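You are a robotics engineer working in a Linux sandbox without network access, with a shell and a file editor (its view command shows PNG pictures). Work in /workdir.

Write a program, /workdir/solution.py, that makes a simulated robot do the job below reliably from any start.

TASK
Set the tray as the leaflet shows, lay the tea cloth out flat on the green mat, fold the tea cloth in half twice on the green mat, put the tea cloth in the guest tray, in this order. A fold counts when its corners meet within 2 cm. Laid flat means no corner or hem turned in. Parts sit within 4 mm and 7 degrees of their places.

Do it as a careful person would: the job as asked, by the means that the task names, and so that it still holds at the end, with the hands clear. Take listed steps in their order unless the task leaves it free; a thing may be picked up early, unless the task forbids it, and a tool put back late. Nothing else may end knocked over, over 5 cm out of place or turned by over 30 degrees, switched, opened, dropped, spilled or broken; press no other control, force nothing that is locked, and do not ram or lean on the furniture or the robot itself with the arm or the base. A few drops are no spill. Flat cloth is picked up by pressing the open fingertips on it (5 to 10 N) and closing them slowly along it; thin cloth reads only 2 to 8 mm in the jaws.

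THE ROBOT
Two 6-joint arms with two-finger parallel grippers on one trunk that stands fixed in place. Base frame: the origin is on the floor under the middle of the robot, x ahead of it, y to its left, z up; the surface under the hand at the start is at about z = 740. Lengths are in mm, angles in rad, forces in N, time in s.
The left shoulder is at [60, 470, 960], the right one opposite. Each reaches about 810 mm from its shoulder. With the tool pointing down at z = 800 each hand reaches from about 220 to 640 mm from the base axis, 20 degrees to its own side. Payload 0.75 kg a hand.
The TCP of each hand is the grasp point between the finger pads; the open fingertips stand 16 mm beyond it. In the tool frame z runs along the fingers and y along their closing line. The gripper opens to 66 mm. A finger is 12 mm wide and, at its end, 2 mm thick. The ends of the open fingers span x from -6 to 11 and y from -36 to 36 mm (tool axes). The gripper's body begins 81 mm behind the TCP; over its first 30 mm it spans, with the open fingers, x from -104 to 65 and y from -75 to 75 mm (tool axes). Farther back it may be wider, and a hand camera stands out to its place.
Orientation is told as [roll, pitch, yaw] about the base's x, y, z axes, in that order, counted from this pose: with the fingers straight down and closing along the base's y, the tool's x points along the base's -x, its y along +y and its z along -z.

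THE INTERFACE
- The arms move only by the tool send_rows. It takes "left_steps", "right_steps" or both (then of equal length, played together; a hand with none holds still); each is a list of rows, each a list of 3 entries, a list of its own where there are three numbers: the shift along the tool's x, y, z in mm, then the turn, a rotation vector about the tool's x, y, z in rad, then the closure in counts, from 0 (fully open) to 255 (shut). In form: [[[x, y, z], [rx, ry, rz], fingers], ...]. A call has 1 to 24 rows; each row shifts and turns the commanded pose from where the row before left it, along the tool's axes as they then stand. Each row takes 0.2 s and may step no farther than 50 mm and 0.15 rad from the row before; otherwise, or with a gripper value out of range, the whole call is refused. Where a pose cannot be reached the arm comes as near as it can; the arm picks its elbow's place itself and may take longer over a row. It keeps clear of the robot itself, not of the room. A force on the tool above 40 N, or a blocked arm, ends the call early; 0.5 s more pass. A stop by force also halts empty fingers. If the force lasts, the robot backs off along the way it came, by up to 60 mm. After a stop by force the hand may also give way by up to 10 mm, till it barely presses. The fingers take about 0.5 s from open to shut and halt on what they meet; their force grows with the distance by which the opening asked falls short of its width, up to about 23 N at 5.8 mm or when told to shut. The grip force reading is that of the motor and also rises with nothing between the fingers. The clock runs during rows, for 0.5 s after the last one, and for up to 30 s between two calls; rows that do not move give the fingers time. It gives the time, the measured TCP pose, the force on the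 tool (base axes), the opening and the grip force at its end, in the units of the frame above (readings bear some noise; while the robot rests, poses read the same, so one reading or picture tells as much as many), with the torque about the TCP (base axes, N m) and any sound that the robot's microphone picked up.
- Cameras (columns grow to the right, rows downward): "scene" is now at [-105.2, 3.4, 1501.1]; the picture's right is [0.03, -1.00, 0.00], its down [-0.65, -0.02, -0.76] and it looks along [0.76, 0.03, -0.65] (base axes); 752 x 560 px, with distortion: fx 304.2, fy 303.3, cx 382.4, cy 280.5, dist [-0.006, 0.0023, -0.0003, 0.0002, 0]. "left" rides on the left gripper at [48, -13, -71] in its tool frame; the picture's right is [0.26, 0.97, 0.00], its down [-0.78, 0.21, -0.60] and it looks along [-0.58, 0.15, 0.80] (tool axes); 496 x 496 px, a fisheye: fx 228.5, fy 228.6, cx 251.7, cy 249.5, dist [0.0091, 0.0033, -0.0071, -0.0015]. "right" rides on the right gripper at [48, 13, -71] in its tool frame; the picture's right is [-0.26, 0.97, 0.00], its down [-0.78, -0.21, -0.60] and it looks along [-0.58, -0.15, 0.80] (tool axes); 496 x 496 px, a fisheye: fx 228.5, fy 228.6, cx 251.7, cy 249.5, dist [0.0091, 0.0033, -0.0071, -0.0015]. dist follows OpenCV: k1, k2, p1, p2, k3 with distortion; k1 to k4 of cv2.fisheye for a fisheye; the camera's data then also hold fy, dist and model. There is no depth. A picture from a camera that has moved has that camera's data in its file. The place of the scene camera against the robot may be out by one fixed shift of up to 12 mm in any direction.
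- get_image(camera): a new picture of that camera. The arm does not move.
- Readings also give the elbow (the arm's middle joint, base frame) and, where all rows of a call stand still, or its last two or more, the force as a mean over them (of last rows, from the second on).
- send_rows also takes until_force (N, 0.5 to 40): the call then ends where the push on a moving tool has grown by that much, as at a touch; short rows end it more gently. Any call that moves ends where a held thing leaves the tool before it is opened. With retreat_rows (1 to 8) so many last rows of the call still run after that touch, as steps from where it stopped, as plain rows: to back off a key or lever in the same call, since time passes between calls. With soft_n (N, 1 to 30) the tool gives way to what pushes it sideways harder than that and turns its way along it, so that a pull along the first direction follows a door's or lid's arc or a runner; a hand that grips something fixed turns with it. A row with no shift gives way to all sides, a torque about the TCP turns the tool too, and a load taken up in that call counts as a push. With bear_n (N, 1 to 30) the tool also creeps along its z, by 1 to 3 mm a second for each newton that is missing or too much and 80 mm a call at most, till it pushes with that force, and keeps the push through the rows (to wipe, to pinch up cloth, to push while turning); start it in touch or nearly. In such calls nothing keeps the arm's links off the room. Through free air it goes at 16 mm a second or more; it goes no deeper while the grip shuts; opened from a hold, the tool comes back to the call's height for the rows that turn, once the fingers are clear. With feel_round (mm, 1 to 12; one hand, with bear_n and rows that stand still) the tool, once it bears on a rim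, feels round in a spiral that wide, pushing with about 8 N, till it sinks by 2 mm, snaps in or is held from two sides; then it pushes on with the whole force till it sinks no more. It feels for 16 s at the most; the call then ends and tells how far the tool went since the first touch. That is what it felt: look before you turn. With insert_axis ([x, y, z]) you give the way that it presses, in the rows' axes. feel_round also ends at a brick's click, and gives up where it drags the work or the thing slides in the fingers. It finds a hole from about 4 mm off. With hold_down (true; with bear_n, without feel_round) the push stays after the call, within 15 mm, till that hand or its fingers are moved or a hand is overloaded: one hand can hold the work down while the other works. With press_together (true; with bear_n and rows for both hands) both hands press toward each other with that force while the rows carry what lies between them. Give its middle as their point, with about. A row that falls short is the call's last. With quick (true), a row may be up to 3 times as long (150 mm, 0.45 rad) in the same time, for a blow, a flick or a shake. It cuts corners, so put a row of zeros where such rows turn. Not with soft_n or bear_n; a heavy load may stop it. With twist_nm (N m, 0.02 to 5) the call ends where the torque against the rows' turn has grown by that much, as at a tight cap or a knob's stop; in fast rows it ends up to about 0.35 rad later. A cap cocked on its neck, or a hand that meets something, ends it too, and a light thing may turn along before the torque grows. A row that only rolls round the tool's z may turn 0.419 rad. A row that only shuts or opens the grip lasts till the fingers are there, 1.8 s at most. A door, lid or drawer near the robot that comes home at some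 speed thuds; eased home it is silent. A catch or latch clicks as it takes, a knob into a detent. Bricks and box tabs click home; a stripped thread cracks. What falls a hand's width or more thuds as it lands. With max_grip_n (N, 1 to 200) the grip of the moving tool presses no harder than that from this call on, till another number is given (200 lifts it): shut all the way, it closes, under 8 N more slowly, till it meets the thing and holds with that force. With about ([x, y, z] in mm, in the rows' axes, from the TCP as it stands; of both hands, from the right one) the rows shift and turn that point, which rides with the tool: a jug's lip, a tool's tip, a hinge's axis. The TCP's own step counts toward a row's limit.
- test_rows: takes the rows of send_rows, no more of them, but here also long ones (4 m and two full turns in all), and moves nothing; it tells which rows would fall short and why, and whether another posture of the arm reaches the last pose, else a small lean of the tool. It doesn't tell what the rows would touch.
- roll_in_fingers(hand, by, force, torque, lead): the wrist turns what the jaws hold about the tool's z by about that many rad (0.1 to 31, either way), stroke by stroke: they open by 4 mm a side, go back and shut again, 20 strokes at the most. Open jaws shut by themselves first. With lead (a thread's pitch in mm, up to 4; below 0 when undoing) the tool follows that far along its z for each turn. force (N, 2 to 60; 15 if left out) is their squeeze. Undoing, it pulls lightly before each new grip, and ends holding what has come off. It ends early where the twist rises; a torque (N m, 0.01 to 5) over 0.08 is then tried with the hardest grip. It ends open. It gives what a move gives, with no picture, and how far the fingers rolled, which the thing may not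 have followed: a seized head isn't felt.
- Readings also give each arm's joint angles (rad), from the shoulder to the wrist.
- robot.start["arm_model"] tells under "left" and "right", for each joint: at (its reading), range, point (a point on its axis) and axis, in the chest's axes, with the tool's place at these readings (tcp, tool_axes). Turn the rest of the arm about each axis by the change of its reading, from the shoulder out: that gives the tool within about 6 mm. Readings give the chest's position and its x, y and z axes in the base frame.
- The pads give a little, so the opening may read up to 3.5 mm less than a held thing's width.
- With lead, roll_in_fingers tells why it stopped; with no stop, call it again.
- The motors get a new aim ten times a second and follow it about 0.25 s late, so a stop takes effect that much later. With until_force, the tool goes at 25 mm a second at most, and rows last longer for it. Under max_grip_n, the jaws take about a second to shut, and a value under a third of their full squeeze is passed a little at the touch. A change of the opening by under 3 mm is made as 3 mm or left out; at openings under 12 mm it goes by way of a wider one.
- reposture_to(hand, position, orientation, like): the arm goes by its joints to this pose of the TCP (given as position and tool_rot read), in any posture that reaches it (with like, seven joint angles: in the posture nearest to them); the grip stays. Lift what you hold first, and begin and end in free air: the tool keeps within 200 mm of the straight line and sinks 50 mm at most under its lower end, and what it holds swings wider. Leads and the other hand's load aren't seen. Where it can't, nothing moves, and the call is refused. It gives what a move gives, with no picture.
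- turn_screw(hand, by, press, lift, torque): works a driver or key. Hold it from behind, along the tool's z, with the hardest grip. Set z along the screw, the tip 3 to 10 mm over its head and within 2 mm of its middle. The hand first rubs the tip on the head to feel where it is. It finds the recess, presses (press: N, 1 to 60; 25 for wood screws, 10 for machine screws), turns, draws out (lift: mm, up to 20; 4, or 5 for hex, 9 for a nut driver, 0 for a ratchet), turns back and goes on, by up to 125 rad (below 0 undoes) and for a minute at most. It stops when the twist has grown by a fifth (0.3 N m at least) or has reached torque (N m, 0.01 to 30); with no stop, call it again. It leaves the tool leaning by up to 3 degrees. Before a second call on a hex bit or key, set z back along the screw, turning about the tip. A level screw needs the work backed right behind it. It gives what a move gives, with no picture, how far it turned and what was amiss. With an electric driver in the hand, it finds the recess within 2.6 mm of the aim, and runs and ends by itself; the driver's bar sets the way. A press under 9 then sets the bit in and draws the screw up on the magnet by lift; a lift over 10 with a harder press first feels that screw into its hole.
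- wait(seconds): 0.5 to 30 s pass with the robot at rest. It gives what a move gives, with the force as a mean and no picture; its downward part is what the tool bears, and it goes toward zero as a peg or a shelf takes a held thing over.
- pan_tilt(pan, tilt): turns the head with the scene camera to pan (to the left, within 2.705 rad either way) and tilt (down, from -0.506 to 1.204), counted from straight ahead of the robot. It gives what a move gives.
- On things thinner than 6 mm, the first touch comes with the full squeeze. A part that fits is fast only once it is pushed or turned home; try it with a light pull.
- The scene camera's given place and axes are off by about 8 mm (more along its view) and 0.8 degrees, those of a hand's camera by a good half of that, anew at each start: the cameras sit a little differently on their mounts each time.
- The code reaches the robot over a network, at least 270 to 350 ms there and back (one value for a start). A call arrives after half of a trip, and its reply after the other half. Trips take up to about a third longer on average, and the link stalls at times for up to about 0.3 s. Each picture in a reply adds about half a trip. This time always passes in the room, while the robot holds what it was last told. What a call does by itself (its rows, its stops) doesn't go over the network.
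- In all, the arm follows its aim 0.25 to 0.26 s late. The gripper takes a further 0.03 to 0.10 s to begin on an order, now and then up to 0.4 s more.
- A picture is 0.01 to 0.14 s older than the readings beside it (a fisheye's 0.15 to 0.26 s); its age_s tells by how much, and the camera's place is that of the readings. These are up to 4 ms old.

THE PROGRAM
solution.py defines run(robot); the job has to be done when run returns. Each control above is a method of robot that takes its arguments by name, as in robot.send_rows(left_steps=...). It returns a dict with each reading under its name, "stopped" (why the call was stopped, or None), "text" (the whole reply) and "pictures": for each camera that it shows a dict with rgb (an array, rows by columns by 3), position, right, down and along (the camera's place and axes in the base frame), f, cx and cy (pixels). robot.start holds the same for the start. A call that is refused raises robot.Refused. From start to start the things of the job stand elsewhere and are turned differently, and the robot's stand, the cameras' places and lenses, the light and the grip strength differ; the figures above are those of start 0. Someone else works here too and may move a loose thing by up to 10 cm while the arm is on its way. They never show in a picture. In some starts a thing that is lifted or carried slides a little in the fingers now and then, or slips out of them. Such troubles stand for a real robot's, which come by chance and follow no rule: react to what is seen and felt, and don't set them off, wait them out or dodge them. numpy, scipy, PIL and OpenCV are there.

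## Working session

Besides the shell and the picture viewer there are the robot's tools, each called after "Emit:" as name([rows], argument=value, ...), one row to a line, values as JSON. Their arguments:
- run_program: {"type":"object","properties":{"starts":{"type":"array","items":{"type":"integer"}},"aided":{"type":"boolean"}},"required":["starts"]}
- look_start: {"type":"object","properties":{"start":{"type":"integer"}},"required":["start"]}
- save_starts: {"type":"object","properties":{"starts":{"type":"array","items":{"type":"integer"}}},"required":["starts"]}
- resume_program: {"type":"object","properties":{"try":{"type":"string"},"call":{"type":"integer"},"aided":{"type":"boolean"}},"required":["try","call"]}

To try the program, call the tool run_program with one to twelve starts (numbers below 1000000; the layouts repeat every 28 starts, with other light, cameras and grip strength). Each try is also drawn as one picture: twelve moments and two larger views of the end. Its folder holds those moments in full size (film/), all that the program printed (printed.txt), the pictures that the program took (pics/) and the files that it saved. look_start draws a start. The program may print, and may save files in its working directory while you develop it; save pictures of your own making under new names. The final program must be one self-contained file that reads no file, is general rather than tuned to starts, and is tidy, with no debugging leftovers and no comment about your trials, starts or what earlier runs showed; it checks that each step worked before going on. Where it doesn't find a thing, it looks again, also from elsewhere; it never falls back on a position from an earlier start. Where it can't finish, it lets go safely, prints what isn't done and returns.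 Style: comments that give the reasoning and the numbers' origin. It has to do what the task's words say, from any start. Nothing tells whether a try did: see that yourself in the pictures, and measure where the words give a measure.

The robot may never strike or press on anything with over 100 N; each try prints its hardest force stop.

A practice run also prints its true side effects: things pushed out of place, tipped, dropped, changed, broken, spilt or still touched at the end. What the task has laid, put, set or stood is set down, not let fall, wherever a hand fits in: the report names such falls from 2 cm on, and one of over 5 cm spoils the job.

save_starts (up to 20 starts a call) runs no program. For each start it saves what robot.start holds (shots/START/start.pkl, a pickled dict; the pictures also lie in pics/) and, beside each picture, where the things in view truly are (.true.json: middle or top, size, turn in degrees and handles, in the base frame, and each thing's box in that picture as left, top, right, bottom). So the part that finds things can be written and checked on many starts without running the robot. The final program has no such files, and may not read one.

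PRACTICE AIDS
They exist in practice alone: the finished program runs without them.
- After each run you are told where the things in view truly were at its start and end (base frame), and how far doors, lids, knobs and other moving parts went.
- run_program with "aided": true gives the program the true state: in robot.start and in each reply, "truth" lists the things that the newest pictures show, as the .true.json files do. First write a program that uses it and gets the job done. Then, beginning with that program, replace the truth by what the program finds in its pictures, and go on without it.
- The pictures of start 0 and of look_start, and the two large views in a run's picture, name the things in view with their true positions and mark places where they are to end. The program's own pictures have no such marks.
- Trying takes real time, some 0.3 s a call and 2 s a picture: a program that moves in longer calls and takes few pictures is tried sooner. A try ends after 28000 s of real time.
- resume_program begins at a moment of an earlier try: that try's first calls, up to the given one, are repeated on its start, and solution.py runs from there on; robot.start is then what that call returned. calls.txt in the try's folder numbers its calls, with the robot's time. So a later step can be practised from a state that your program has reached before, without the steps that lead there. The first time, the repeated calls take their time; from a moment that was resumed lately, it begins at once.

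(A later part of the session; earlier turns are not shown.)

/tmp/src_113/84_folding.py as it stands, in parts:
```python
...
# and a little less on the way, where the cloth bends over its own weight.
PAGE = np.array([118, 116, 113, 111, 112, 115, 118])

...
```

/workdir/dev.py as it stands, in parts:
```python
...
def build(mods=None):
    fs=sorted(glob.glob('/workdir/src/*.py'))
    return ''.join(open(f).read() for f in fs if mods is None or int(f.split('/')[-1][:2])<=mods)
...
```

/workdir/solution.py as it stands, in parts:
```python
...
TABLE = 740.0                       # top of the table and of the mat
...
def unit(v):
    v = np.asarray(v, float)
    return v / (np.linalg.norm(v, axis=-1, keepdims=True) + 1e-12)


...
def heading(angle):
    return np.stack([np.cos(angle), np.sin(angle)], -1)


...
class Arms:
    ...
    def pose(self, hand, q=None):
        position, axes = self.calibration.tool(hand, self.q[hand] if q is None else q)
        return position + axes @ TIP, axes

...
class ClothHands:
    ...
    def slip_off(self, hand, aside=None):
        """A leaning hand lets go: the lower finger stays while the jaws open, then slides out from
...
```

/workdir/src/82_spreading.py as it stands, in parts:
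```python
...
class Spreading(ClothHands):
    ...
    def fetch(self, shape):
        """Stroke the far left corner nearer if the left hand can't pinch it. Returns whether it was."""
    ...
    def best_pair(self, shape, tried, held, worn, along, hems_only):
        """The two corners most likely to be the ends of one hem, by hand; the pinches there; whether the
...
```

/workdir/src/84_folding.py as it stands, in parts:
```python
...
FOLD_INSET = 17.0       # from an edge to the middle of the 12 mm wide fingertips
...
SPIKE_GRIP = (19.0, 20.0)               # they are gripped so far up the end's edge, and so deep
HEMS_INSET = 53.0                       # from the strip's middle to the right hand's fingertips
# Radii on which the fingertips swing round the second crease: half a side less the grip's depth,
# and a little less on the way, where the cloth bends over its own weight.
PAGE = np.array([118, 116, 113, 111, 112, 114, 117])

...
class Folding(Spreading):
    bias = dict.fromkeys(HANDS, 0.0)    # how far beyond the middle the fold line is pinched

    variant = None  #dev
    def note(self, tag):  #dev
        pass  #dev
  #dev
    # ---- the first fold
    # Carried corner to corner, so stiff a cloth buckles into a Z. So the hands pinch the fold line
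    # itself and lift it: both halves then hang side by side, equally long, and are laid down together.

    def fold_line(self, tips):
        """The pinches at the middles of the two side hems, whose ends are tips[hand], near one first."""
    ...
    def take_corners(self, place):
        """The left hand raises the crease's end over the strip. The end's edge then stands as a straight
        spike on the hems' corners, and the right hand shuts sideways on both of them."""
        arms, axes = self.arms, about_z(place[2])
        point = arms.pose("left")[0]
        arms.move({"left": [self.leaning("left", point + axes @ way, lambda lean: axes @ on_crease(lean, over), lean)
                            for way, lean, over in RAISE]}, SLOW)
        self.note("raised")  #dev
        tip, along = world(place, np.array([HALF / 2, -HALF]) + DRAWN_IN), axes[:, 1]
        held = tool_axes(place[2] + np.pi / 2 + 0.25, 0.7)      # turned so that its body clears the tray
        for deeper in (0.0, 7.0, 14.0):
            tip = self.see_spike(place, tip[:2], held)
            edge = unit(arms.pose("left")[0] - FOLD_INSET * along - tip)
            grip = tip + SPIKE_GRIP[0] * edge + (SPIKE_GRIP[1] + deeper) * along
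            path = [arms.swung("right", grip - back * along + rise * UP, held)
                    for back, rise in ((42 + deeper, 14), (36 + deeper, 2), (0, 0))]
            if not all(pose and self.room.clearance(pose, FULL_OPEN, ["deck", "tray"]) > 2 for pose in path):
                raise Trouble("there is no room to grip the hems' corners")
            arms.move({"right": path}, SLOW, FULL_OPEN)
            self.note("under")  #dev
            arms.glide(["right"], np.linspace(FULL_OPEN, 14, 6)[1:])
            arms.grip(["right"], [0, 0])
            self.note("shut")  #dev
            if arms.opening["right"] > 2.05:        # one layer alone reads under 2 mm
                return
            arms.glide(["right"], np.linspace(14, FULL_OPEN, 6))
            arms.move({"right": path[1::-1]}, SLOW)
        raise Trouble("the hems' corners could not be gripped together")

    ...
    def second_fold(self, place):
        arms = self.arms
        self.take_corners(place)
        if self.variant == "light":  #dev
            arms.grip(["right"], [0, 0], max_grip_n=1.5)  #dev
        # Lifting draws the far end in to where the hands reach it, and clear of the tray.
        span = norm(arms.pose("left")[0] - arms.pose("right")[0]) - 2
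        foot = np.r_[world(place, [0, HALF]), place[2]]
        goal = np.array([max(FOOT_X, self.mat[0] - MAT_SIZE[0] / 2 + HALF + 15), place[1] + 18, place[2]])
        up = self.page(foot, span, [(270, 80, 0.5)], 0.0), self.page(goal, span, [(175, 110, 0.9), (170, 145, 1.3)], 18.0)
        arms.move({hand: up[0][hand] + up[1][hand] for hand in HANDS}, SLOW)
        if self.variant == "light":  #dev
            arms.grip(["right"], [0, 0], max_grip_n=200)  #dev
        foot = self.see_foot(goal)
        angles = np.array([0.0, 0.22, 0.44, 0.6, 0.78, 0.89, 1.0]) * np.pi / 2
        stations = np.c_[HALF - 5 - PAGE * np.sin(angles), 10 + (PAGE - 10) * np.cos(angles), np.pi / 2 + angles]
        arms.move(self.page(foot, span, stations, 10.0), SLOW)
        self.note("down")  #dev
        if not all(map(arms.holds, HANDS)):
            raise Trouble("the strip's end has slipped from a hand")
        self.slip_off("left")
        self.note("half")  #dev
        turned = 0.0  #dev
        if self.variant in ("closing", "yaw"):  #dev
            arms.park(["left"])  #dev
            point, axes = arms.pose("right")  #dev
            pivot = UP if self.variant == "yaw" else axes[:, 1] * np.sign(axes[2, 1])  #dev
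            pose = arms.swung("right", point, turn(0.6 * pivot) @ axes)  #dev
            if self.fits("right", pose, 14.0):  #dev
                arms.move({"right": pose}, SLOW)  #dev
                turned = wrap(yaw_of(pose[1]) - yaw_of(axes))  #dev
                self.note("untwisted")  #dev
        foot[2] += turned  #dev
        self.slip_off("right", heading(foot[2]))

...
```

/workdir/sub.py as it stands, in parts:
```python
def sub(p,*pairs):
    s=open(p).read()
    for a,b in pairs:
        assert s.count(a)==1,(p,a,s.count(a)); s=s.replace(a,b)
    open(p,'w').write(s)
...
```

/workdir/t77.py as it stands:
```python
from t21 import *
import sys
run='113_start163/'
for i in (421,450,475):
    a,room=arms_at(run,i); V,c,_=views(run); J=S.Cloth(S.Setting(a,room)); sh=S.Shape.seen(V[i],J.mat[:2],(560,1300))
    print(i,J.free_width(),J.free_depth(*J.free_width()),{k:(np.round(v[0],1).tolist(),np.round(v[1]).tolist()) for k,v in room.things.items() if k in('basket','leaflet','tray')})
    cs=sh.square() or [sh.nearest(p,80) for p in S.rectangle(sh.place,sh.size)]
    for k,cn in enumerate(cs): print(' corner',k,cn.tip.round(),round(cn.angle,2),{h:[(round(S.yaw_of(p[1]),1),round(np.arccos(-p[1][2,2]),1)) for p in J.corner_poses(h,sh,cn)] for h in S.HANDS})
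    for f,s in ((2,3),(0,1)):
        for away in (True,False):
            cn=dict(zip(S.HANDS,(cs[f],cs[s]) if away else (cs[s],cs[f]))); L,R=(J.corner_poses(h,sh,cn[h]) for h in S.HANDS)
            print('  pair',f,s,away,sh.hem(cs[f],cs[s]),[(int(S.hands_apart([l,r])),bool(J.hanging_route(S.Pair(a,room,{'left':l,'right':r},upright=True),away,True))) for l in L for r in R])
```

```bash
cd /workdir; for s in 179 168 187 189 173 193 170 177 175 183 181; do grep -h variant runs/114_start$s/out.txt | sed "s/^/$s /"; done | tr '\n' ';'; echo; python3 t54.py 114 | grep -v "stowed\|foot"; python3 t75.py 114; python3 t71.py 114
```

```text
179 [28] variant None;168 [28] variant light;187 [28] variant light;189 [28] variant light;189     J.variant=VAR.get(lay); P('variant',J.variant); J.fold_and_stow(); P('DONE',gaps(),local(J.tray,J.survey().place)-COMPARTMENT);173 [28] variant light;193 [28] variant closing;170 [28] variant closing;177 [28] variant closing;175 [28] variant None;183 [28] variant closing;181 [28] variant yaw;
114_start168
  laid      141 far top-bot [-1  0  9] near top-bot [1 5 2] [2.2, 32.2] 
  shut      152 far top-bot [-1  0  9] near top-bot [  3 -14   4] [2.2, 2.2] ('tip->', array([-15,  -8,  -8]), array([-18,   6, -12]))
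  down      166 rel bottom [-2  3] [-18   9] [-27   1] z [ 1 15 16 15] [2.2, 2.4] ('tipR', array([-21,  26,  14]))
  S_second  177 rel bottom [1 1] [4 9] [-10   2] z [ 1  7  4 11] box 157 157 
  S_slide_  186 rel bottom [0 1] [-10   6] [ -1 -11] z [ 1  7  2 14] box 169 160 
  S_into_t  205 rel bottom [-1  0] [-17   7] [-3 -6] z [ 7 13 13 16] box 162 162 
  S_into_t  207 rel bottom [-1  0] [-17   7] [-3 -6] z [ 7 13 13 16] box 162 162 
114_start170
  laid      161 far top-bot [ 0 -5  8] near top-bot [8 8 4] [2.2, 32.2] 
  shut      172 far top-bot [ 0 -5  8] near top-bot [11 -2  6] [2.2, 9.0] ('tip->', array([-7,  0, -1]), array([-18,   2,  -7]))
  down      184 rel bottom [ 0 -1] [-19  11] [-18  -3] z [ 1 11 12 13] [2.2, 2.0] ('tipR', array([-25,  21,   9]))
  S_second  198 rel bottom [ 1 -3] [ 5 16] [-8  3] z [ 1  9 27 27] box 160 155 
  S_slide_  208 rel bottom [3 1] [-15   7] [-4 -6] z [ 1  9 24 26] box 168 157 
  S_into_t  225 rel bottom [2 1] [-21   1] [-11  -7] z [ 7 16 16 25] box 157 154 
  S_into_t  227 rel bottom [2 1] [-21   1] [-11  -7] z [ 7 16 16 25] box 157 155 
114_start173
  laid      167 far top-bot [ 4 -4  0] near top-bot [12 -6  4] [2.6, 32.0] 
  shut      178 far top-bot [ 5 -3  0] near top-bot [  9 -15   2] [2.6, 3.1] ('tip->', array([-14, -12, -15]), array([-23,   3, -17]))
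  down      192 rel bottom [ 4 -2] [-27   1] [-28  -3] z [ 1  1  6 20] [2.5, 3.2] ('tipR', array([-25,  23,  11]))
  S_second  203 rel bottom [ 5 -4] [-17  -5] [-20 -14] z [ 1  1  9 12] box 157 162 
  S_slide_  212 rel bottom [3 5] [  6 -16] [ 14 -19] z [ 1  1  8 13] box 171 156 
  S_into_t  229 rel bottom [3 5] [  5 -14] [ 13 -17] z [ 7  7 11 17] box 166 158 
  S_into_t  231 rel bottom [3 5] [  5 -14] [ 13 -17] z [ 7  7 11 17] box 166 157 
114_start175
  laid      142 far top-bot [-2 -2  5] near top-bot [3 8 2] [2.3, 32.2] 
  shut      153 far top-bot [-1 -2  5] near top-bot [9 0 7] [2.3, 2.3] ('tip->', array([-19,  -8,   1]), array([-28,  -8,  -6]))
  down      165 rel bottom [-2 -2] [-20   5] [-20  -6] z [ 2  8 19 17] [2.3, 2.3] ('tipR', array([-29,  21,   8]))
  S_second  176 rel bottom [-1 -1] [-7  6] [-7 -4] z [ 3  7 17 24] box 161 156 
  S_slide_  184 rel bottom [2 0] [-6 -6] [ 0 -4] z [ 3  7 12 11] box 170 158 
  S_into_t  199 rel bottom [1 0] [-14  14] [-5  2] z [14 17 19 19] box 162 160 
  S_slide_  207 rel bottom [ 1 -1] [-14  16] [-7  2] z [ 9 12  7 12] box 161 171 
  S_slide_  209 rel bottom [ 1 -1] [-14  16] [-7  2] z [ 9 12  7 12] box 162 170 
114_start177
  laid      128 far top-bot [ 4 -3  7] near top-bot [3 4 6] [2.3, 32.2] 
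  shut      139 far top-bot [ 3 -4  6] near top-bot [ 7 -9  7] [2.3, 2.6] ('tip->', array([-20,  -4,  -3]), array([-27,   5, -10]))
  down      151 rel bottom [-1 -5] [-14   0] [-24  -8] z [ 1 12 19 25] [2.3, 2.6] ('tipR', array([-20,  18,  14]))
  S_second  165 rel bottom [ 4 -3] [1 4] [-3 -6] z [1 7 8 9] box 155 160 
  S_slide_  173 rel bottom [2 4] [-4  1] [ 5 -4] z [ 1  7  7 10] box 171 155 
  S_into_t  190 rel bottom [1 4] [-9  1] [ 1 -8] z [ 7 14 12 18] box 162 158 
  S_into_t  192 rel bottom [1 4] [-9  1] [ 1 -8] z [ 7 14 12 18] box 162 158 
114_start179
  laid      136 far top-bot [ 1 -4 12] near top-bot [ 4 14  2] [2.1, 31.9] 
  shut      147 far top-bot [-1 -5  8] near top-bot [ 7 -3 13] [2.1, 2.3] ('tip->', array([-18,  -4,   3]), array([-25,  -1, -10]))
  down      159 rel bottom [-3 -2] [-16   5] [-21  -7] z [ 1 17 21 17] [2.1, 2.3] ('tipR', array([-26,  19,   9]))
  S_second  170 rel bottom [ 0 -4] [-2  8] [-8 -4] z [ 1  6 10 11] box 159 159 
  S_slide_  179 rel bottom [4 0] [-8 -2] [ 4 -8] z [ 1  5 10 11] box 171 153 
  S_into_t  196 rel bottom [3 1] [-10  -2] [  6 -13] z [ 7 12 15 17] box 160 157 
  S_into_t  198 rel bottom [3 1] [-10  -2] [  6 -13] z [ 7 12 15 17] box 159 157 
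114_start181
  laid      138 far top-bot [ 3 -1  8] near top-bot [3 7 4] [2.8, 32.2] 
  shut      149 far top-bot [ 2 -1  8] near top-bot [ 9 -3  4] [2.8, 2.4] ('tip->', array([-20,  -7,  -5]), array([-29,  -4,  -9]))
  down      161 rel bottom [1 0] [-16   2] [-18  -6] z [ 1 15 16 23] [2.8, 2.4] ('tipR', array([-25,  22,  12]))
  S_second  176 rel bottom [ 3 -2] [-5 -6] [ -6 -14] z [1 8 5 9] box 164 163 
  S_slide_  184 rel bottom [1 3] [5 1] [12 -4] z [1 7 7 8] box 175 160 
  S_into_t  201 rel bottom [1 2] [5 2] [12 -3] z [ 7 10 12 13] box 163 159 
  S_into_t  203 rel bottom [1 2] [5 2] [12 -3] z [ 7 10 12 13] box 163 160 
114_start183
  laid      158 far top-bot [-2 -2  1] near top-bot [3 7 7] [2.2, 31.7] 
  shut      169 far top-bot [-2 -3  1] near top-bot [ 5 -3  8] [2.2, 2.9] ('tip->', array([-19,  -6,   0]), array([-24,  -3,  -8]))
  down      181 rel bottom [-1 -2] [-3  8] [-8 -2] z [ 1  5 20 19] [2.2, 3.2] ('tipR', array([-12,  21,  10]))
  S_second  195 rel bottom [-1 -2] [11 11] [5 5] z [ 1  2  3 20] box 161 157 
  S_slide_  204 rel bottom [ 1 -1] [-12  11] [-7  6] z [ 1  2  4 16] box 169 155 
  S_into_t  219 rel bottom [ 1 -1] [-21   5] [-16  -1] z [ 7  9  9 17] box 153 159 
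  S_into_t  221 rel bottom [ 1 -1] [-21   5] [-16  -1] z [ 7  9  9 17] box 154 159 
114_start187
  laid      151 far top-bot [5 3 5] near top-bot [ 7 -2  5] [2.1, 31.7] 
  shut      162 far top-bot [5 3 5] near top-bot [ 5 -9  4] [2.1, 2.3] ('tip->', array([-10,  -3, -11]), array([-15,   6, -15]))
  down      176 rel bottom [6 4] [-32   7] [-39  -4] z [3 6 7 4] [2.3, 2.6] ('tipR', array([-33,  24,   5]))
  S_second  187 rel bottom [6 3] [-1 15] [-12   1] z [ 3  6 14 14] box 158 153 
  S_slide_  196 rel bottom [-4  6] [-15   0] [ -2 -12] z [ 2  5  8 10] box 163 156 
  S_into_t  214 rel bottom [-5  4] [-16  -9] [  0 -19] z [11 18 15 16] box 160 161 
  S_into_t  216 rel bottom [-5  4] [-16  -9] [  0 -19] z [11 18 15 16] box 160 161 
114_start189
  laid      190 far top-bot [  4 -16   7] near top-bot [ 9 -7  2] [2.4, 32.1] 
  shut      201 far top-bot [  1 -17   7] near top-bot [ 3 -5  2] [2.4, 3.0] ('tip->', array([-20,  -8, -12]), array([-23,  -3, -14]))
  down      215 rel bottom [ -1 -17] [-24 -19] [-26 -25] z [ 1  8 12 14] [2.4, 2.4] ('tipR', array([-26,   5,  10]))
  S_second  226 rel bottom [  0 -17] [ -4 -22] [ -2 -27] z [ 1  5  6 11] box 154 158 
114_start191
114_start193
  laid      131 far top-bot [ 10 -27  16] near top-bot [1 7 2] [2.4, 32.1] 
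  shut      142 far top-bot [ 1 -4  5] near top-bot [ 6 -7  7] [2.4, 2.4] ('tip->', array([-20,  -9,  -4]), array([-26,  -2, -11]))
  down      154 rel bottom [-1 -3] [-14   4] [-18  -6] z [ 1 12 21 18] [2.7, 2.4] ('tipR', array([-24,  22,  11]))
  S_second  168 rel bottom [ 2 -3] [16  4] [-4 -5] z [ 1  5  6 18] box 170 158 
  S_slide_  177 rel bottom [3 2] [-4 18] [ 5 -3] z [ 1  5  2 14] box 168 164 
  S_into_t  194 rel bottom [2 2] [-11  20] [4 0] z [ 7 14 19 17] box 159 168 
  S_into_t  196 rel bottom [2 2] [-11  20] [4 0] z [ 7 14 19 17] box 160 168 
114_start168 aim [ 0. -1.] {'l': 3.3, 'r': -1.5} [1.6, -3.5] laid near [1. 5. 2.] | true-seen x [0. 4.] hand-seen [22. 12. 15.] depth [18. 15.] | foot true-seen -3 hand-foot -28 hand-true -20 => -4 y 5
114_start170 aim [ 0. -2.] {'l': 1.3, 'r': -1.5} [4.7, -7.0] laid near [8. 8. 4.] | true-seen x [ 0. 11.] hand-seen [23.  3. 12.] depth [18.  7.] | foot true-seen -6 hand-foot -33 hand-true -25 => -2 y 11
114_start173 aim [0. 0.] {'l': 0.4, 'r': -0.1} [3.5, -4.6] laid near [12. -6.  4.] | true-seen x [ 1. 10.] hand-seen [25.  9. 19.] depth [23. 14.] | foot true-seen 5 hand-foot -29 hand-true -27 => -21 y -8
114_start175 aim [ 1. -1.] {'l': 1.1, 'r': -0.6} [3.2, -7.7] laid near [3. 8. 2.] | true-seen x [-2.  4.] hand-seen [23. 14. 14.] depth [28. 19.] | foot true-seen -3 hand-foot -31 hand-true -28 => -6 y 2
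114_start177 aim [-3.  0.] {'l': 1.1, 'r': -1.3} [2.8, -6.6] laid near [3. 4. 6.] | true-seen x [-0.  4.] hand-seen [23. 12. 14.] depth [27. 20.] | foot true-seen -3 hand-foot -28 hand-true -20 => -3 y 0
114_start179 aim [2. 3.] {'l': 1.4, 'r': -1.6} [1.3, -3.1] laid near [ 4. 14.  2.] | true-seen x [-0.  6.] hand-seen [23.  8. 14.] depth [25. 18.] | foot true-seen -2 hand-foot -28 hand-true -24 => -5 y 4
114_start181 aim [ 0. -2.] {'l': 1.3, 'r': -0.2} [5.7, -3.6] laid near [3. 7. 4.] | true-seen x [-2.  4.] hand-seen [25. 15. 15.] depth [29. 20.] | foot true-seen -4 hand-foot -30 hand-true -26 => -7 y -9
114_start183 aim [-0. -2.] {'l': -0.4, 'r': -1.3} [-1.5, -3.3] laid near [3. 7. 7.] | true-seen x [-1.  2.] hand-seen [22.  7. 14.] depth [24. 19.] | foot true-seen -8 hand-foot -26 hand-true -12 => 8 y 9
114_start187 aim [1. 3.] {'l': 1.4, 'r': -0.1} [0.5, 11.1] laid near [ 7. -2.  5.] | true-seen x [1. 9.] hand-seen [25. 11. 17.] depth [15. 10.] | foot true-seen 4 hand-foot -29 hand-true -36 => -10 y 6
114_start189 aim [ 0. -1.] {'l': 2.9, 'r': -1.5} [-0.5, -4.6] laid near [ 9. -7.  2.] | true-seen x [-1. 11.] hand-seen [25.  4. 15.] depth [23. 20.] | foot true-seen -2 hand-foot -29 hand-true -26 => -3 y -16
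114_start193 aim [ 1. -2.] {'l': -0.3, 'r': -1.3} [3.7, -5.3] laid near [1. 7. 2.] | true-seen x [0. 3.] hand-seen [23. 14. 15.] depth [26. 20.] | foot true-seen -8 hand-foot -30 hand-true -24 => 5 y 1
114_start168 ou[0 0^ 33 0]0.49 <01T> ha[0^ 0 0 0]0.82 <30T> ha[0^ 0 0 0]0.91 st[0 0 0 0]0.96 FOLD
114_start170 ou[0 1 54 0]0.48 dr[0 0 19 0]0.64 ro[0 1 15 0^]0.64 <01T> ha[0^ 0 0 0]0.82 <30T> ha[0 1 0 0]0.94 st[0 0 0 0]0.93 st[0 1 0 0]0.97 FOLD
114_start173 ou[0 0 20^ 0]0.53 <01T> ha[0 0 0 0]0.81 <30T> ha[0 0 0 0]0.93 st[0 0 0 0]0.97 FOLD
114_start175 ou[0 0 58 0]0.67 <01T> ha[0 0 3 0]0.85 <30T> ha[0 0 0 0]0.90 st[0 0 0 0]0.95 st[0 0 0 0]0.96 FOLD
114_start177 ou[0 0 20^ 0]0.52 <01T> ha[0 0 0 0]0.88 <30T> ha[0 0 0 0]0.93 st[0 0 0 0]0.97 FOLD
114_start179 ou[0 0 35 0]0.55 <01T> ha[0 0 0 0]0.80 <30T> ha[0 0 0 6]0.93 st[0 0 0 3]0.97 st[0 0 0 0]0.96 FOLD
114_start181 ou[0 0 36^ 0]0.55 <01T> ha[0 0 0 0]0.77 <30T> ha[0 0 0 0]0.93 st[0 0 0 0]0.92 st[0 0 0 0]0.98 FOLD
114_start183 ou[0 0 35 0^]0.52 <01T> ha[0 0 0 0]0.88 <30T> ha[0 1 0 0]0.88 st[0 1 0 0]0.90 st[0 1 0 0]0.95 st[0 2 0 0]0.95 FOLD
114_start187 ou[0 0 65 0]0.57 dr[0 0 75 0^]0.72 ro[0 0 80 0^]0.73 <01T> ha[0 0 0 0]0.90 <30T> ha[0 0 0 0]0.91 st[0 0 0 0]0.95 FOLD
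114_start189 ou[0 0 36^ 0]0.62 <01T> ha[0^ 0 0 0]0.82 <30T> ha[0 58 0 0]0.85 <23T> ha[0^ 0 0 0]0.92 <12T> ha[0 0 0^ 0]0.94 st[0 0 0 0]0.96 FOLD
114_start191 ou[0^ 0 60 0]0.40 dr[0 0 60 0^]0.51 ro[0 0 60 0]0.52 <01T> ha[0 0 4 0]0.72 st[0 0 1 0]0.72 st[0 0 1 0]0.70 <01T> ha[0^ 0 2 0]0.67 <?1T> ha[0 0 0 0]0.53 <01T> ha[0^ 0 0^ 0]0.38 <0?T> ha[0 43 6 0]0.38 <0?T> ha[0^ 0 0 0]0.40
114_start193 ou[0 0 36^ 0]0.52 <01T> ha[0 0 0 0]0.89 <30T> ha[0 0 0 0]0.96 st[0 1 0 0]0.98 FOLD
```

```bash
cd /workdir; grep -h "spike seen" runs/114_*/out.txt | cut -c1-150;  grep -h "sights" runs/114_*/out.txt | cut -c1-260; grep -v SNAP runs/114_start191/out.txt | cut -c1-230 | head -50; grep -h "trying again" runs/114_*/out.txt
```

```text
[148] spike seen [ 333.7 -157.1  742. ] true-seen [ 0.2  0.4 -1. ] [4.2 5.4 6. ]
[168] spike seen [ 314.7 -135.1  746.1] true-seen [ 0.4 -0.1 -2.1] [11.4  2.   5.9]
[174] spike seen [ 330.4 -135.6  742.2] true-seen [ 1.   3.5 -1.2] [10.  -2.4  4.8]
[149] spike seen [ 337.8 -175.6  744.9] true-seen [-1.6  1.7 -0.9] [4.4 6.7 7.1]
[135] spike seen [ 329.6 -170.5  748.2] true-seen [-0.5  1.7 -0.2] [3.5 3.7 7.8]
[143] spike seen [ 291.9 -170.5  744.8] true-seen [-0.4  0.1 -1.8] [ 5.6  9.1 10.2]
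[145] spike seen [ 337.3 -182.9  754.1] true-seen [-1.5 -0.4 -1.1] [4.5 2.7 4.9]
[165] spike seen [ 311.8 -171.3  742.1] true-seen [-1.1  0.7 -1.1] [1.9 1.7 9.9]
[158] spike seen [ 334.2 -159.3  742. ] true-seen [ 1.3  1.5 -1. ] [9.3 1.5 5. ]
[197] spike seen [ 315.3 -136.2  742. ] true-seen [-1.3  2.8 -1. ] [10.7 -4.3  1. ]
[138] spike seen [ 310.1 -180.5  750.6] true-seen [ 0.1 -0.6  0.4] [3.1 2.4 6.4]
[148] sights [(array([ 333.3, -158.4,  743. ]), array([-0.1, -0.5,  1. ])), (array([ 332.9, -156.3,  743. ]), array([-1.1, -0.1,  1. ]))] -1.10
[168] sights [(array([ 315., -134.,  743.]), array([-0.1, -0.4,  1. ])), (array([ 318.1, -134.9,  743. ]), array([-1.1, -0. ,  1. ]))] 3.09
[174] sights [(array([ 330.2, -136.5,  743. ]), array([-0.2, -0.6,  1. ])), (array([ 329.6, -135.5,  743. ]), array([-1.2, -0.4,  1. ]))] -0.78
[149] sights [(array([ 337.3, -177. ,  743. ]), array([-0.1, -0.4,  1. ])), (array([ 340.6, -173.5,  743. ]), array([-1.1, -0. ,  1. ]))] 1.88
[135] sights [(array([ 330.3, -168.1,  743. ]), array([-0.1, -0.4,  1. ])), (array([ 334.9, -171.1,  743. ]), array([-1.1,  0. ,  1. ]))] 5.19
[143] sights [(array([ 291.8, -170. ,  743. ]), array([-0.1, -0.5,  1. ])), (array([ 293.6, -170.4,  743. ]), array([-0.9,  0.1,  1. ]))] 1.77
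[145] sights [(array([ 338.3, -180. ,  743. ]), array([-0.1, -0.4,  1. ])), (array([ 351.8, -182. ,  743. ]), array([-1.3,  0. ,  1. ]))] 11.09
[165] sights [(array([ 311.2, -172.4,  743. ]), array([-0.1, -0.4,  1. ])), (array([ 311.4, -170.5,  743. ]), array([-0.9,  0. ,  1. ]))] -0.86
[158] sights [(array([ 335.3, -160.4,  743. ]), array([-0.2, -0.6,  1. ])), (array([ 331.8, -158.9,  743. ]), array([-1.2, -0.2,  1. ]))] -3.49
[197] sights [(array([ 314.9, -138.6,  743. ]), array([ 0. , -0.7,  1. ])), (array([ 314.8, -134.9,  743. ]), array([-0.9, -0.4,  1. ]))] -1.33
[138] sights [(array([ 311.2, -178.1,  743. ]), array([-0.2, -0.4,  1. ])), (array([ 319. , -181.1,  743. ]), array([-1.1,  0.1,  1. ]))] 7.64
[29] layout 23 t 40.50
[29] variant None
[31] SURVEY in t 47 area 0.28 box 165 179 0.33 791.00 [[276, 155, 750], [290, -14, 749], [425, -7, 745], [431, 171, 745]] [170, 178, 156, 135, 220, 233]
[31] > out_of_basket
[36] press ('l', 'x 0.2 y 1.7 z 2.9 roll 0.6 tilt 0 F 7 up -2')
[39] pinched [3.1] [[274.0, 155.0, 750.0], [294.0, -5.0, 749.0], [424.0, -8.0, 745.0], [431.0, 171.0, 749.0]]
[42] press ('l', 'x -9.6 y 1.4 z 9.1 roll 0.3 tilt 41 F 8 up -2')
[47] SURVEY out_of_basket t 95 area 0.40 box 191 297 0.42 801.00 [[257, 46, 772], [318, -178, 742], [401, -46, 745], [377, 113, 745]] [232, 161, 137, 156, 171, 297]
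[47] > draw_out True
[56] pinched [2.3] [[258.0, 46.0, 772.0], [341.0, -185.0, 742.0], [401.0, -48.0, 745.0], [377.0, 113.0, 745.0]]
[62] SURVEY draw_out t 139 area 0.51 box 200 318 0.54 780.00 [[291, -104, 742], [396, -351, 742], [457, -210, 745], [418, -16, 753]] [268, 198, 155, 154, 197, 336]
[65] > make_room (np.float64(-371.6635055985681), np.float64(-29.663505598568122)) [362.   78.    0.1]
[67] SURVEY room t 157 area 0.52 box 200 323 0.54 780.00 [[291, -104, 742], [396, -351, 742], [457, -210, 745], [417, -13, 744]] [268, 201, 155, 154, 197, 339]
[67] > hang_and_lay True True {'left': [292.0, -111.0], 'right': [402.0, -350.0]}
[79] pinched [3.5, 2.0] [[296.0, -102.0, 755.0], [397.0, -342.0, 741.0], [457.0, -210.0, 744.0], [415.0, -15.0, 743.0]]
[92] SURVEY hang_and_lay t 221 area 0.72 box 251 296 0.76 762.00 [[294, -40, 746], [257, -291, 742], [471, -353, 741], [512, -65, 743]] [254, 291, 219, 223, 360, 341]
[96] > stroke {'right': ([499.0, -86.0], [-42.0, 0.0])}
[98] SURVEY stroke t 239 area 0.72 box 249 296 0.76 762.00 [[294, -40, 747], [257, -291, 742], [494, -354, 741], [497, -61, 743]] [254, 293, 204, 245, 372, 332]
[102] > stroke {'right': ([485.0, -83.0], [-42.0, 0.0])}
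[104] SURVEY stroke t 258 area 0.70 box 245 297 0.73 762.00 [[294, -40, 747], [257, -291, 742], [497, -350, 741], [475, -59, 743]] [254, 292, 182, 247, 371, 318]
[104] > hang_and_lay True True {'left': [293.0, -48.0], 'right': [261.0, -292.0]}
[114] STOP stopped in row 8 (left hand): the held thing left the tool; the commanded pose is now the measured one
[117] pinched [4.7, 2.0] [[302.0, -48.0, 771.0], [280.0, -317.0, 742.0], [497.0, -350.0, 741.0], [480.0, -57.0, 743.0]]
[119] STOP stopped in row 4 (left hand): the force on the tool changed by as much as was asked; the commanded pose now li
[131] SURVEY hang_and_lay t 328 area 0.67 box 227 298 0.71 764.00 [[307, -52, 753], [273, -305, 742], [496, -337, 741], [461, -46, 742]] [255, 293, 154, 225, 342, 320]
[131] > hang_and_lay True False {'left': [276.0, -62.0], 'right': [277.0, -299.0]}
[144] pinched [2.3, 4.3] [[275.0, -73.0, 760.0], [285.0, -291.0, 763.0], [489.0, -343.0, 741.0], [466.0, -46.0, 742.0]]
[146] STOP stopped in row 4 (right hand): the force on the tool changed by as much as was asked; the commanded pose now l
[159] SURVEY hang_and_lay t 403 area 0.53 box 202 298 0.56 768.00 [[310, -44, 742], [273, -296, 744], [412, -354, 741], [440, -71, 742]] [255, 284, 133, 151, 326, 280]
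[159] > hang_and_lay True True {'left': [310.0, -47.0], 'right': [291.0, -312.0]}
[172] pinched [3.1, 3.5] [[302.0, -42.0, 748.0], [269.0, -317.0, 741.0], [442.0, -352.0, 741.0], [404.0, -59.0, 742.0]]
[174] STOP stopped in row 5 (left hand): the force on the tool changed by as much as was asked; the commanded pose now li
[187] SURVEY hang_and_lay t 467 area 0.38 box 154 281 0.40 773.00 [[277, -52, 751], [252, -271, 750], [395, -299, 753], [381, -73, 742]] [220, 226, 106, 146, 274, 236]
[187] > hang_and_lay True False {'left': [277.0, -57.0], 'right': [358.0, -334.0]}
[199] pinched [6.2, 5.1] [[263.0, -56.0, 748.0], [252.0, -277.0, 751.0], [378.0, -305.0, 742.0], [380.0, -73.0, 742.0]]
[201] STOP stopped in row 11 (left hand): the force on the tool changed by as much as was asked; the commanded pose now l
[214] SURVEY hang_and_lay t 551 area 0.38 box 158 342 0.40 770.00 [[309, -14, 750], [305, -250, 741], [342, -320, 742], [413, -123, 743]] [236, 209, 151, 79, 308, 167]
[214] > hang_and_lay True False {'left': [318.0, -16.0], 'right': [264.0, -354.0]}
[224] STOP stopped in row 8 (right hand): the held thing left the tool; the commanded pose is now the measured one
[227] pinched [2.3, 3.5] [[298.0, -19.0, 782.0], [308.0, -256.0, 741.0], [330.0, -355.0, 741.0], [412.0, -128.0, 743.0]]
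[242] SURVEY hang_and_lay t 618 area 0.40 box 179 360 0.43 767.00 [[281, -25, 755], [274, -255, 741], [328, -391, 746], [443, -167, 743]] [230, 252, 215, 146, 369, 191]
[242] Traceback (most recent call last):
  File "solution.py", line 2665, in go
    try: f(Rec(robot))
         ~^^^^^^^^^^^^
  File "solution.py", line 2799, in run
    J.variant=VAR.get(lay); P('variant',J.variant); J.fold_and_stow(); P('DONE',gaps(),local(J.tray,J.survey().place)-COMPARTMENT)
                                                    ~~~~~~~~~~~~~~~^^
  File "solution.py", line 2585, in fold_and_stow
    self.second_fold(self.first_fold(self.spread()))
[127] trying again: the fold line could not be pinched evenly
```

```bash
cd /workdir; cat > /tmp/p5.py <<'E'
from sub import *
import re
s=open('src/84_folding.py').read()
a=s.index('        turned = 0.0  #dev'); b=s.index('        self.slip_off("right", heading(foot[2]))'); s=s[:a]+s[b:]
s=re.sub(r'        if self.variant == "light":  #dev\n.*\n','',s); s=s.replace('    variant = None  #dev\n','')
open('src/84_folding.py','w').write(s)
sub('src/84_folding.py',('HEMS_INSET = 53.0 ','HEMS_INSET = 56.0 '),('112, 114, 117])','112, 115, 118])'),
('''            edge = unit(arms.pose("left")[0] - FOLD_INSET * along - tip)
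''','''            deeper += 5.0 * (tip[2] < TABLE + 3.5)      # a tip that rests on the mat gives way as the jaws shut
            edge = unit(arms.pose("left")[0] - FOLD_INSET * along - tip)
'''))
E
PYTHONPATH=. python3 /tmp/p5.py; sed -i "s#113_start163/#114_start191/#; s#(421,450,475)#(92,104)#" t77.py; python3 t77.py | cut -c1-330; python3 t63.py 114_start191:92,98,104,131; cat > final.py <<'E'
import dev
s=''.join(l for l in dev.build().splitlines(True) if not l.rstrip().endswith('#dev'))
open('solution.py','w').write(s)
E
python3 final.py; python3 undef.py solution.py | grep -v "unused local"; grep -n "camera_mount\|least_squares" solution.py; head -30 solution.py
```

```text
92 (np.float64(-371.6635055985681), np.float64(-1.663505598568122)) (np.float64(227.53516579994226), np.float64(607.5351657999422)) {'tray': ([412.9, -501.6, -0.0], [300.0, 206.0]), 'leaflet': ([699.3, -234.0, 0.0], [180.0, 436.0]), 'basket': ([360.0, 106.0, 0.1], [184.0, 204.0])}
 corner 0 [ 261. -292.] 1.63 {'left': [], 'right': [(np.float64(-0.0), np.float64(0.4)), (np.float64(-3.2), np.float64(0.3)), (np.float64(0.4), np.float64(0.1)), (np.float64(-0.4), np.float64(0.3)), (np.float64(-3.6), np.float64(0.3))]}
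 corner 1 [ 493. -359.] 1.08 {'left': [], 'right': [(np.float64(-3.9), np.float64(0.3)), (np.float64(-0.8), np.float64(0.3)), (np.float64(-3.5), np.float64(0.3)), (np.float64(-0.4), np.float64(0.3)), (np.float64(-4.3), np.float64(0.3))]}
 corner 2 [520. -65.] 1.46 {'left': [], 'right': [(np.float64(0.8), np.float64(0.3)), (np.float64(-2.0), np.float64(0.0)), (np.float64(1.2), np.float64(0.3)), (np.float64(-2.8), np.float64(0.2)), (np.float64(0.4), np.float64(0.3))]}
 corner 3 [294. -47.] 1.22 {'left': [(np.float64(-1.3), np.float64(0.3)), (np.float64(-0.9), np.float64(0.3)), (np.float64(-4.0), np.float64(0.0)), (np.float64(-1.7), np.float64(0.3)), (np.float64(1.4), np.float64(0.0))], 'right': [(np.float64(-1.3), np.float64(0.3)), (np.float64(-4.4), np.float64(0.3)), (np.float64(-0.9), np.fl
  pair 2 3 True False []
  pair 2 3 False False [(12, False), (20, False), (20, False), (8, False), (13, False), (30, False), (32, False), (39, False), (13, False), (17, False), (43, False), (43, False), (43, False), (16, False), (35, False), (12, False), (20, False), (18, False), (14, False), (20, False), (12, False), (20, False), (17, False), (9, Fals
  pair 0 1 True True []
  pair 0 1 False True []
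104 (np.float64(-371.6635055985681), np.float64(-1.663505598568122)) (np.float64(227.53516579994226), np.float64(607.5351657999422)) {'tray': ([412.9, -501.6, -0.0], [300.0, 206.0]), 'leaflet': ([699.2, -234.0, 0.0], [180.0, 436.0]), 'basket': ([360.0, 106.0, 0.1], [184.0, 204.0])}
 corner 0 [ 261. -292.] 1.62 {'left': [], 'right': [(np.float64(-0.0), np.float64(0.4)), (np.float64(-3.2), np.float64(0.3)), (np.float64(0.4), np.float64(0.1)), (np.float64(-0.4), np.float64(0.3)), (np.float64(-3.6), np.float64(0.3))]}
 corner 1 [ 502. -351.] 1.45 {'left': [], 'right': [(np.float64(-3.9), np.float64(0.3)), (np.float64(-0.8), np.float64(0.3)), (np.float64(-3.5), np.float64(0.3)), (np.float64(-0.4), np.float64(0.3)), (np.float64(-4.3), np.float64(0.3))]}
 corner 2 [480. -63.] 1.34 {'left': [(np.float64(-0.6), np.float64(0.7))], 'right': [(np.float64(-2.2), np.float64(0.2)), (np.float64(1.0), np.float64(0.3)), (np.float64(-1.8), np.float64(0.2)), (np.float64(1.4), np.float64(0.3)), (np.float64(0.6), np.float64(0.3))]}
 corner 3 [293. -48.] 1.28 {'left': [(np.float64(-1.3), np.float64(0.3)), (np.float64(-0.9), np.float64(0.3)), (np.float64(-4.1), np.float64(0.1)), (np.float64(-1.7), np.float64(0.3)), (np.float64(1.4), np.float64(0.0))], 'right': [(np.float64(-1.3), np.float64(0.3)), (np.float64(-4.5), np.float64(0.3)), (np.float64(-0.9), np.fl
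  pair 2 3 True False [(-57, False), (-35, False), (-31, False), (-33, False), (-56, False)]
  pair 2 3 False False [(-6, False), (-6, False), (-7, False), (-7, False), (-5, False), (0, False), (-3, False), (1, False), (1, False), (-8, False), (1, False), (5, False), (0, False), (1, False), (1, False), (-12, False), (-10, False), (-6, False), (-8, False), (-11, False), (-10, False), (-10, False), (-12, False), (-8, Fals
  pair 0 1 True True []
  pair 0 1 False True []
unused top ['camera_mount', 'least_squares', 'run']
unused methods []
long [1844]
7:from scipy.optimize import least_squares
149:def camera_mount(hand):
158:MOUNT = {hand: camera_mount(hand) for hand in HANDS}
import re
from contextlib import suppress
from itertools import product

import cv2
import numpy as np
from scipy.optimize import least_squares
from scipy.spatial.transform import Rotation

HANDS = ("left", "right")
SIDE = {"left": 1.0, "right": -1.0}
UP = np.array([0.0, 0.0, 1.0])
TABLE = 740.0                       # top of the table and of the mat


class Trouble(Exception):
    """A step could not be done; the text says which."""


class OutOfTime(Exception):
    """Trying again has gone on for too long."""


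class Crowded(Trouble):
    def __init__(self):
        super().__init__("the hands would touch each other")


# ---------------------------------------------------------------- geometry
```

View /workdir/v/a.png

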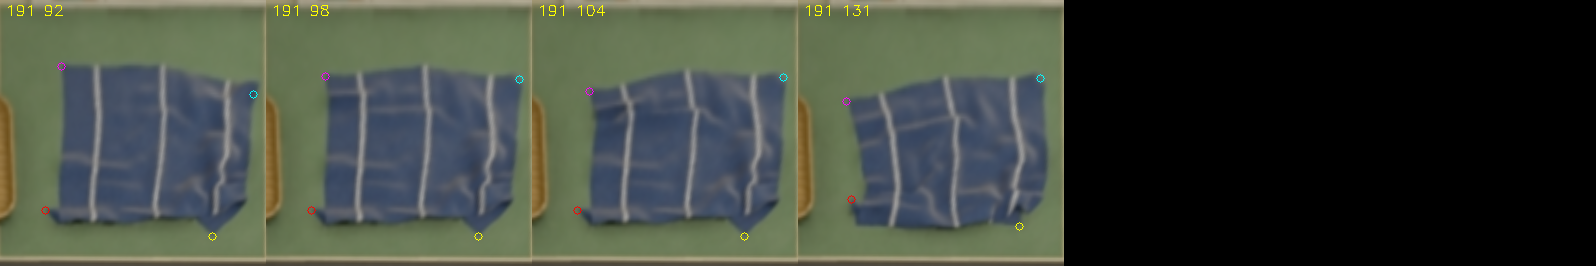

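```bash
cd /workdir && python3 undef.py solution.py; wc solution.py; grep -n "fetch" solution.py; grep -n "PATIENCE" solution.py; grep -n -i "truth\|open(\|imwrite\|pickle\|#dev" solution.py; nproc
```

```text
unused local points in balance
unused local i in move
unused local roll in glide
unused local aims in glide
unused local point in shift
unused local first in park
unused local points in route
unused local axes in hover
unused local scene in strayed
unused local around in strayed
unused local run in __init__
unused local ring in depth
unused local inward in _stripes
unused local s in chords
unused local x in paths
unused local y in paths
unused local z in paths
unused local span in paths
unused local swing in paths
unused local off in pinch
unused local heights in stroke
unused local aside in set_down
unused local height in set_down
unused local share in set_down
unused local lack in smooth
unused local point in take_corners
unused local grip in take_corners
unused local up in second_fold
unused local twist in slide_packet
unused local height in slide_packet
unused top ['camera_mount', 'least_squares', 'run']
unused methods []
long [1844]
  2598  17643 137434 solution.py
1897:    fetches = 0         # strokes that have brought a corner within reach
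1923:                if crosswise and self.fetch(shape):
2052:    def fetch(self, shape):
2055:        if self.fetches > 4 or not corner or self.corner_poses("left", shape, corner):
2057:        self.fetches += 1
1611:PATIENCE = 1400.0       # s on the robot's clock, some twice the job, after which it is not laid out anew
1902:        while self.arms.reply["time"] < PATIENCE:
2
```

```bash
cd /workdir && sed -n 1890,1945p solution.py; sed -n 2045,2075p solution.py; sed -n 1844p solution.py; sed -n 2530,2598p solution.py
```

```text
class Spreading(ClothHands):
    """Gets the cloth out of its basket and flat on the mat. Each round looks at how it lies
    and does the one thing that helps most."""
    nudged = False      # whether the basket has been moved
    untuckings = 0      # rounds in which a tip was turned in
    fetches = 0         # strokes that have brought a corner within reach

    def spread(self):
        """Returns the flat cloth's outline."""
        tried, held, strokes, lack, hangs = [], [], 0, np.inf, 0
        while self.arms.reply["time"] < PATIENCE:
            shape = self.survey()
            corners = shape.square()
            on_basket = (self.room.beside("basket", shape.outline) < 8).mean()
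            try:
                if on_basket < 0.3 and self.make_room(shape):
                    continue
                # It folds true along its stripes and askew across them, so they are to run from hand to hand.
                stripes = shape.stripes()
                crosswise = abs(stripes[0]) > 0.85 and 0 < hangs < 9
                if corners and not crosswise:
                    before, lack = lack, self.lack_of(shape, corners)
                    # Strokes take out ripples. The longer they fail to help, the more of a ripple may stay.
                    strokes += 1 if lack < 0.8 * before else 2 if lack < 4 else 4
                    if lack < min(1 + 0.05 * max(strokes - 1, 0) + 0.15 * max(hangs - 3, 0), 2.1):
                        return shape
                    if strokes < 14 and self.smooth(shape, corners):
                        continue
                    if lack < 1.6:
                        return shape
                strokes, lack = 0, np.inf
                if crosswise and self.fetch(shape):
                    continue
                # The right hand's first corner is also the one by which the cloth left the basket.
                worn = held[1:] if hangs == 1 else []
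                along = stripes * (2.2 if crosswise else 1.2 * (shape.area > 0.72 * CLOTH ** 2))
                pair = None if on_basket > 0.3 else self.best_pair(shape, tried, held, worn, along, on_basket > 0.03)
                hangs += bool(pair or crosswise)
                if pair:
                    held = self.hang_and_lay(*pair)
                elif on_basket > 0.85:
                    self.out_of_basket(shape, tried)
                else:
                    self.draw_out(shape, tried, on_basket > 0.03)
            except Trouble as trouble:
                self.recover(trouble)
        raise OutOfTime("the tea cloth would not lie flat")

    def recover(self, trouble):
        """After a slip or a stop: set down what is still held, and free the hands."""
        print("trying again:", trouble)
        poses = {hand: self.arms.pose(hand) for hand in HANDS if self.arms.holds(hand)}
        if len(poses) == 2 or any(point[2] > TABLE + 60 for point, _ in poses.values()):
            with suppress(Trouble):
        _, hand, corner, pose, goal = min(options, key=lambda option: option[0])
        tried.append(corner.tip)
        self.pinch_corners({hand: corner}, {hand: pose})
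        self.drag(hand, goal, corner.inward)

    # ---- opening it by its own weight

    def fetch(self, shape):
        """Stroke the far left corner nearer if the left hand can't pinch it. Returns whether it was."""
        corner = shape.nearest(rectangle(shape.place, shape.size)[2], 70)
        if self.fetches > 4 or not corner or self.corner_poses("left", shape, corner):
            return False
        self.fetches += 1
        start = shape.inside(corner.tip, corner.inward, 24.0)
        return self.stroke({"right": [start, start + [-42, 0]]})

    def best_pair(self, shape, tried, held, worn, along, hems_only):
        """The two corners most likely to be the ends of one hem, by hand; the pinches there; whether the
        cloth then trails away from the robot; and whether a hem was seen. held: where it was last let go.
        worn: corners that another pinch would crease for good. along: the way that the hem had better
        run, the longer the more so."""
        options = []
        for first in shape.corners:
            for second in shape.corners:
                line = first.tip - second.tip
                # Going counter-clockwise from first to second, the bulk of the cloth lies to the left.
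                if norm(line) < 140 or (shape.outline.mean(0) - first.tip) @ left_of(line) > 0:
                    continue
                hem = shape.hem(first, second)
                # The weights are log odds, fitted to pictures of crumpled cloth with known corners.
                merit = sum(0.8 * abs(c.striped) + 1.6 * (c.angle < 1.75) - 0.7 * (c.angle > 2) for c in (first, second))
            return [arms.unwound(hand, point + at(out * way, rise), turn(righted * unit(np.cross(UP, axes[:, 2]))) @ axes, arms.q[hand][5])
        point = rolled(14.0, 20.0)["right"][0]
        arms.move({"right": (point, axes)}, SLOW)
        if arms.opening["right"] < 2.0:
            raise Trouble("the folded cloth could not be pinched")
        return point, axes

    def into_tray(self, place):
        """Draw the packet over the rim with its crease ahead. Lifted clear, it would fall open."""
        arms, box = self.arms, self.compartment()
        start, axes = self.pinch_crease(place)
        axes = about_z(wrap(box[2] - place[2])) @ axes
        first = local(box, start)[0]
        arms.move({"right": [arms.swung("right", at(world(box, [x, EDGE_ASIDE]), TABLE + height),
                                        turn(at(-lean * left_of(heading(box[2])), 0.0)) @ axes)
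                             for x, height, lean in ((first - 20, 35, -0.1), *STOW)]}, 10)
        self.let_go(["right"])

    def fold_and_stow(self):
        """Each round takes the next step and looks at what came of it. A fold that has gone awry is
        opened again by laying the cloth out anew."""
        yaw = None      # of the packet, once there is one
        for _ in range(30):
            try:
                if yaw is None:
                    self.second_fold(self.first_fold(self.spread()))
                    yaw = 0.0
                shape = self.survey()
                if self.room.beside("tray", shape.outline).min() > 0:
                    self.follow_tray(shape.view)
                place, box = self.packet(shape, yaw), self.compartment()
                if place is None:
                    yaw = None
                    raise Trouble("the tea cloth is not folded neatly")
                if self.in_tray(shape):
                    return
                along, across = local(box, place[:2])
                if along < HALF / 2:
                    self.slide_packet(place, box - np.r_[8 * heading(box[2]), 0])
                elif abs(across) > 15 or abs(box[2] - place[2]) > 0.15:
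                    # As it turns, its corners reach out by 110 mm and must pass the rim.
                    self.slide_packet(place, np.r_[world(box, [max(along, TRAY_SIZE[1] / 2 + 125), 0]), box[2]])
                    yaw = box[2]
                else:
                    self.into_tray(place)
            except Trouble as trouble:
                self.recover(trouble)
        raise Trouble("the tea cloth is not folded and in the tray")


# ----------------------------------------------------------------- the job

def run(robot):
    arms = Arms(robot)
    to_do = ["setting the tray", "laying out, folding and stowing the tea cloth"]
    try:
        calibrate(arms)
        setting = Setting(arms, Room())
        setting.set_tray()
        del to_do[0]
        Cloth(setting).fold_and_stow()
        del to_do[0]
        to_do += ["the %s no longer shows in its place" % part.name for part in setting.strayed()]
    except (Trouble, OutOfTime, robot.Refused) as trouble:
        print("giving up:", trouble)
        # Each step sets down what it holds before it gives up.
        with suppress(Trouble):
            arms.grip(HANDS, [FULL_OPEN])
            arms.park()
    print("not done: " + "; ".join(to_do) if to_do else "done")
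```

```bash
cd /workdir && python3 - <<'E'
import re
p='src/82_spreading.py'
s=open(p).read()
s=s.replace("    fetches = 0         # strokes that have brought a corner within reach\n","")
s=s.replace("                if crosswise and self.fetch(shape):\n                    continue\n","")
i=s.index("    def fetch(self, shape):"); j=s.index("    def best_pair(")
s=s[:i]+s[j:]
open(p,'w').write(s)
E
python3 final.py; python3 undef.py solution.py | grep -v "unused local"; grep -n "fetch\|least_squares\|camera_mount" solution.py; python3 -c "import solution"; cp solution.py sol_run115.py
```

```text
unused top ['camera_mount', 'least_squares', 'run']
unused methods []
long [1844]
7:from scipy.optimize import least_squares
149:def camera_mount(hand):
158:MOUNT = {hand: camera_mount(hand) for hand in HANDS}
```

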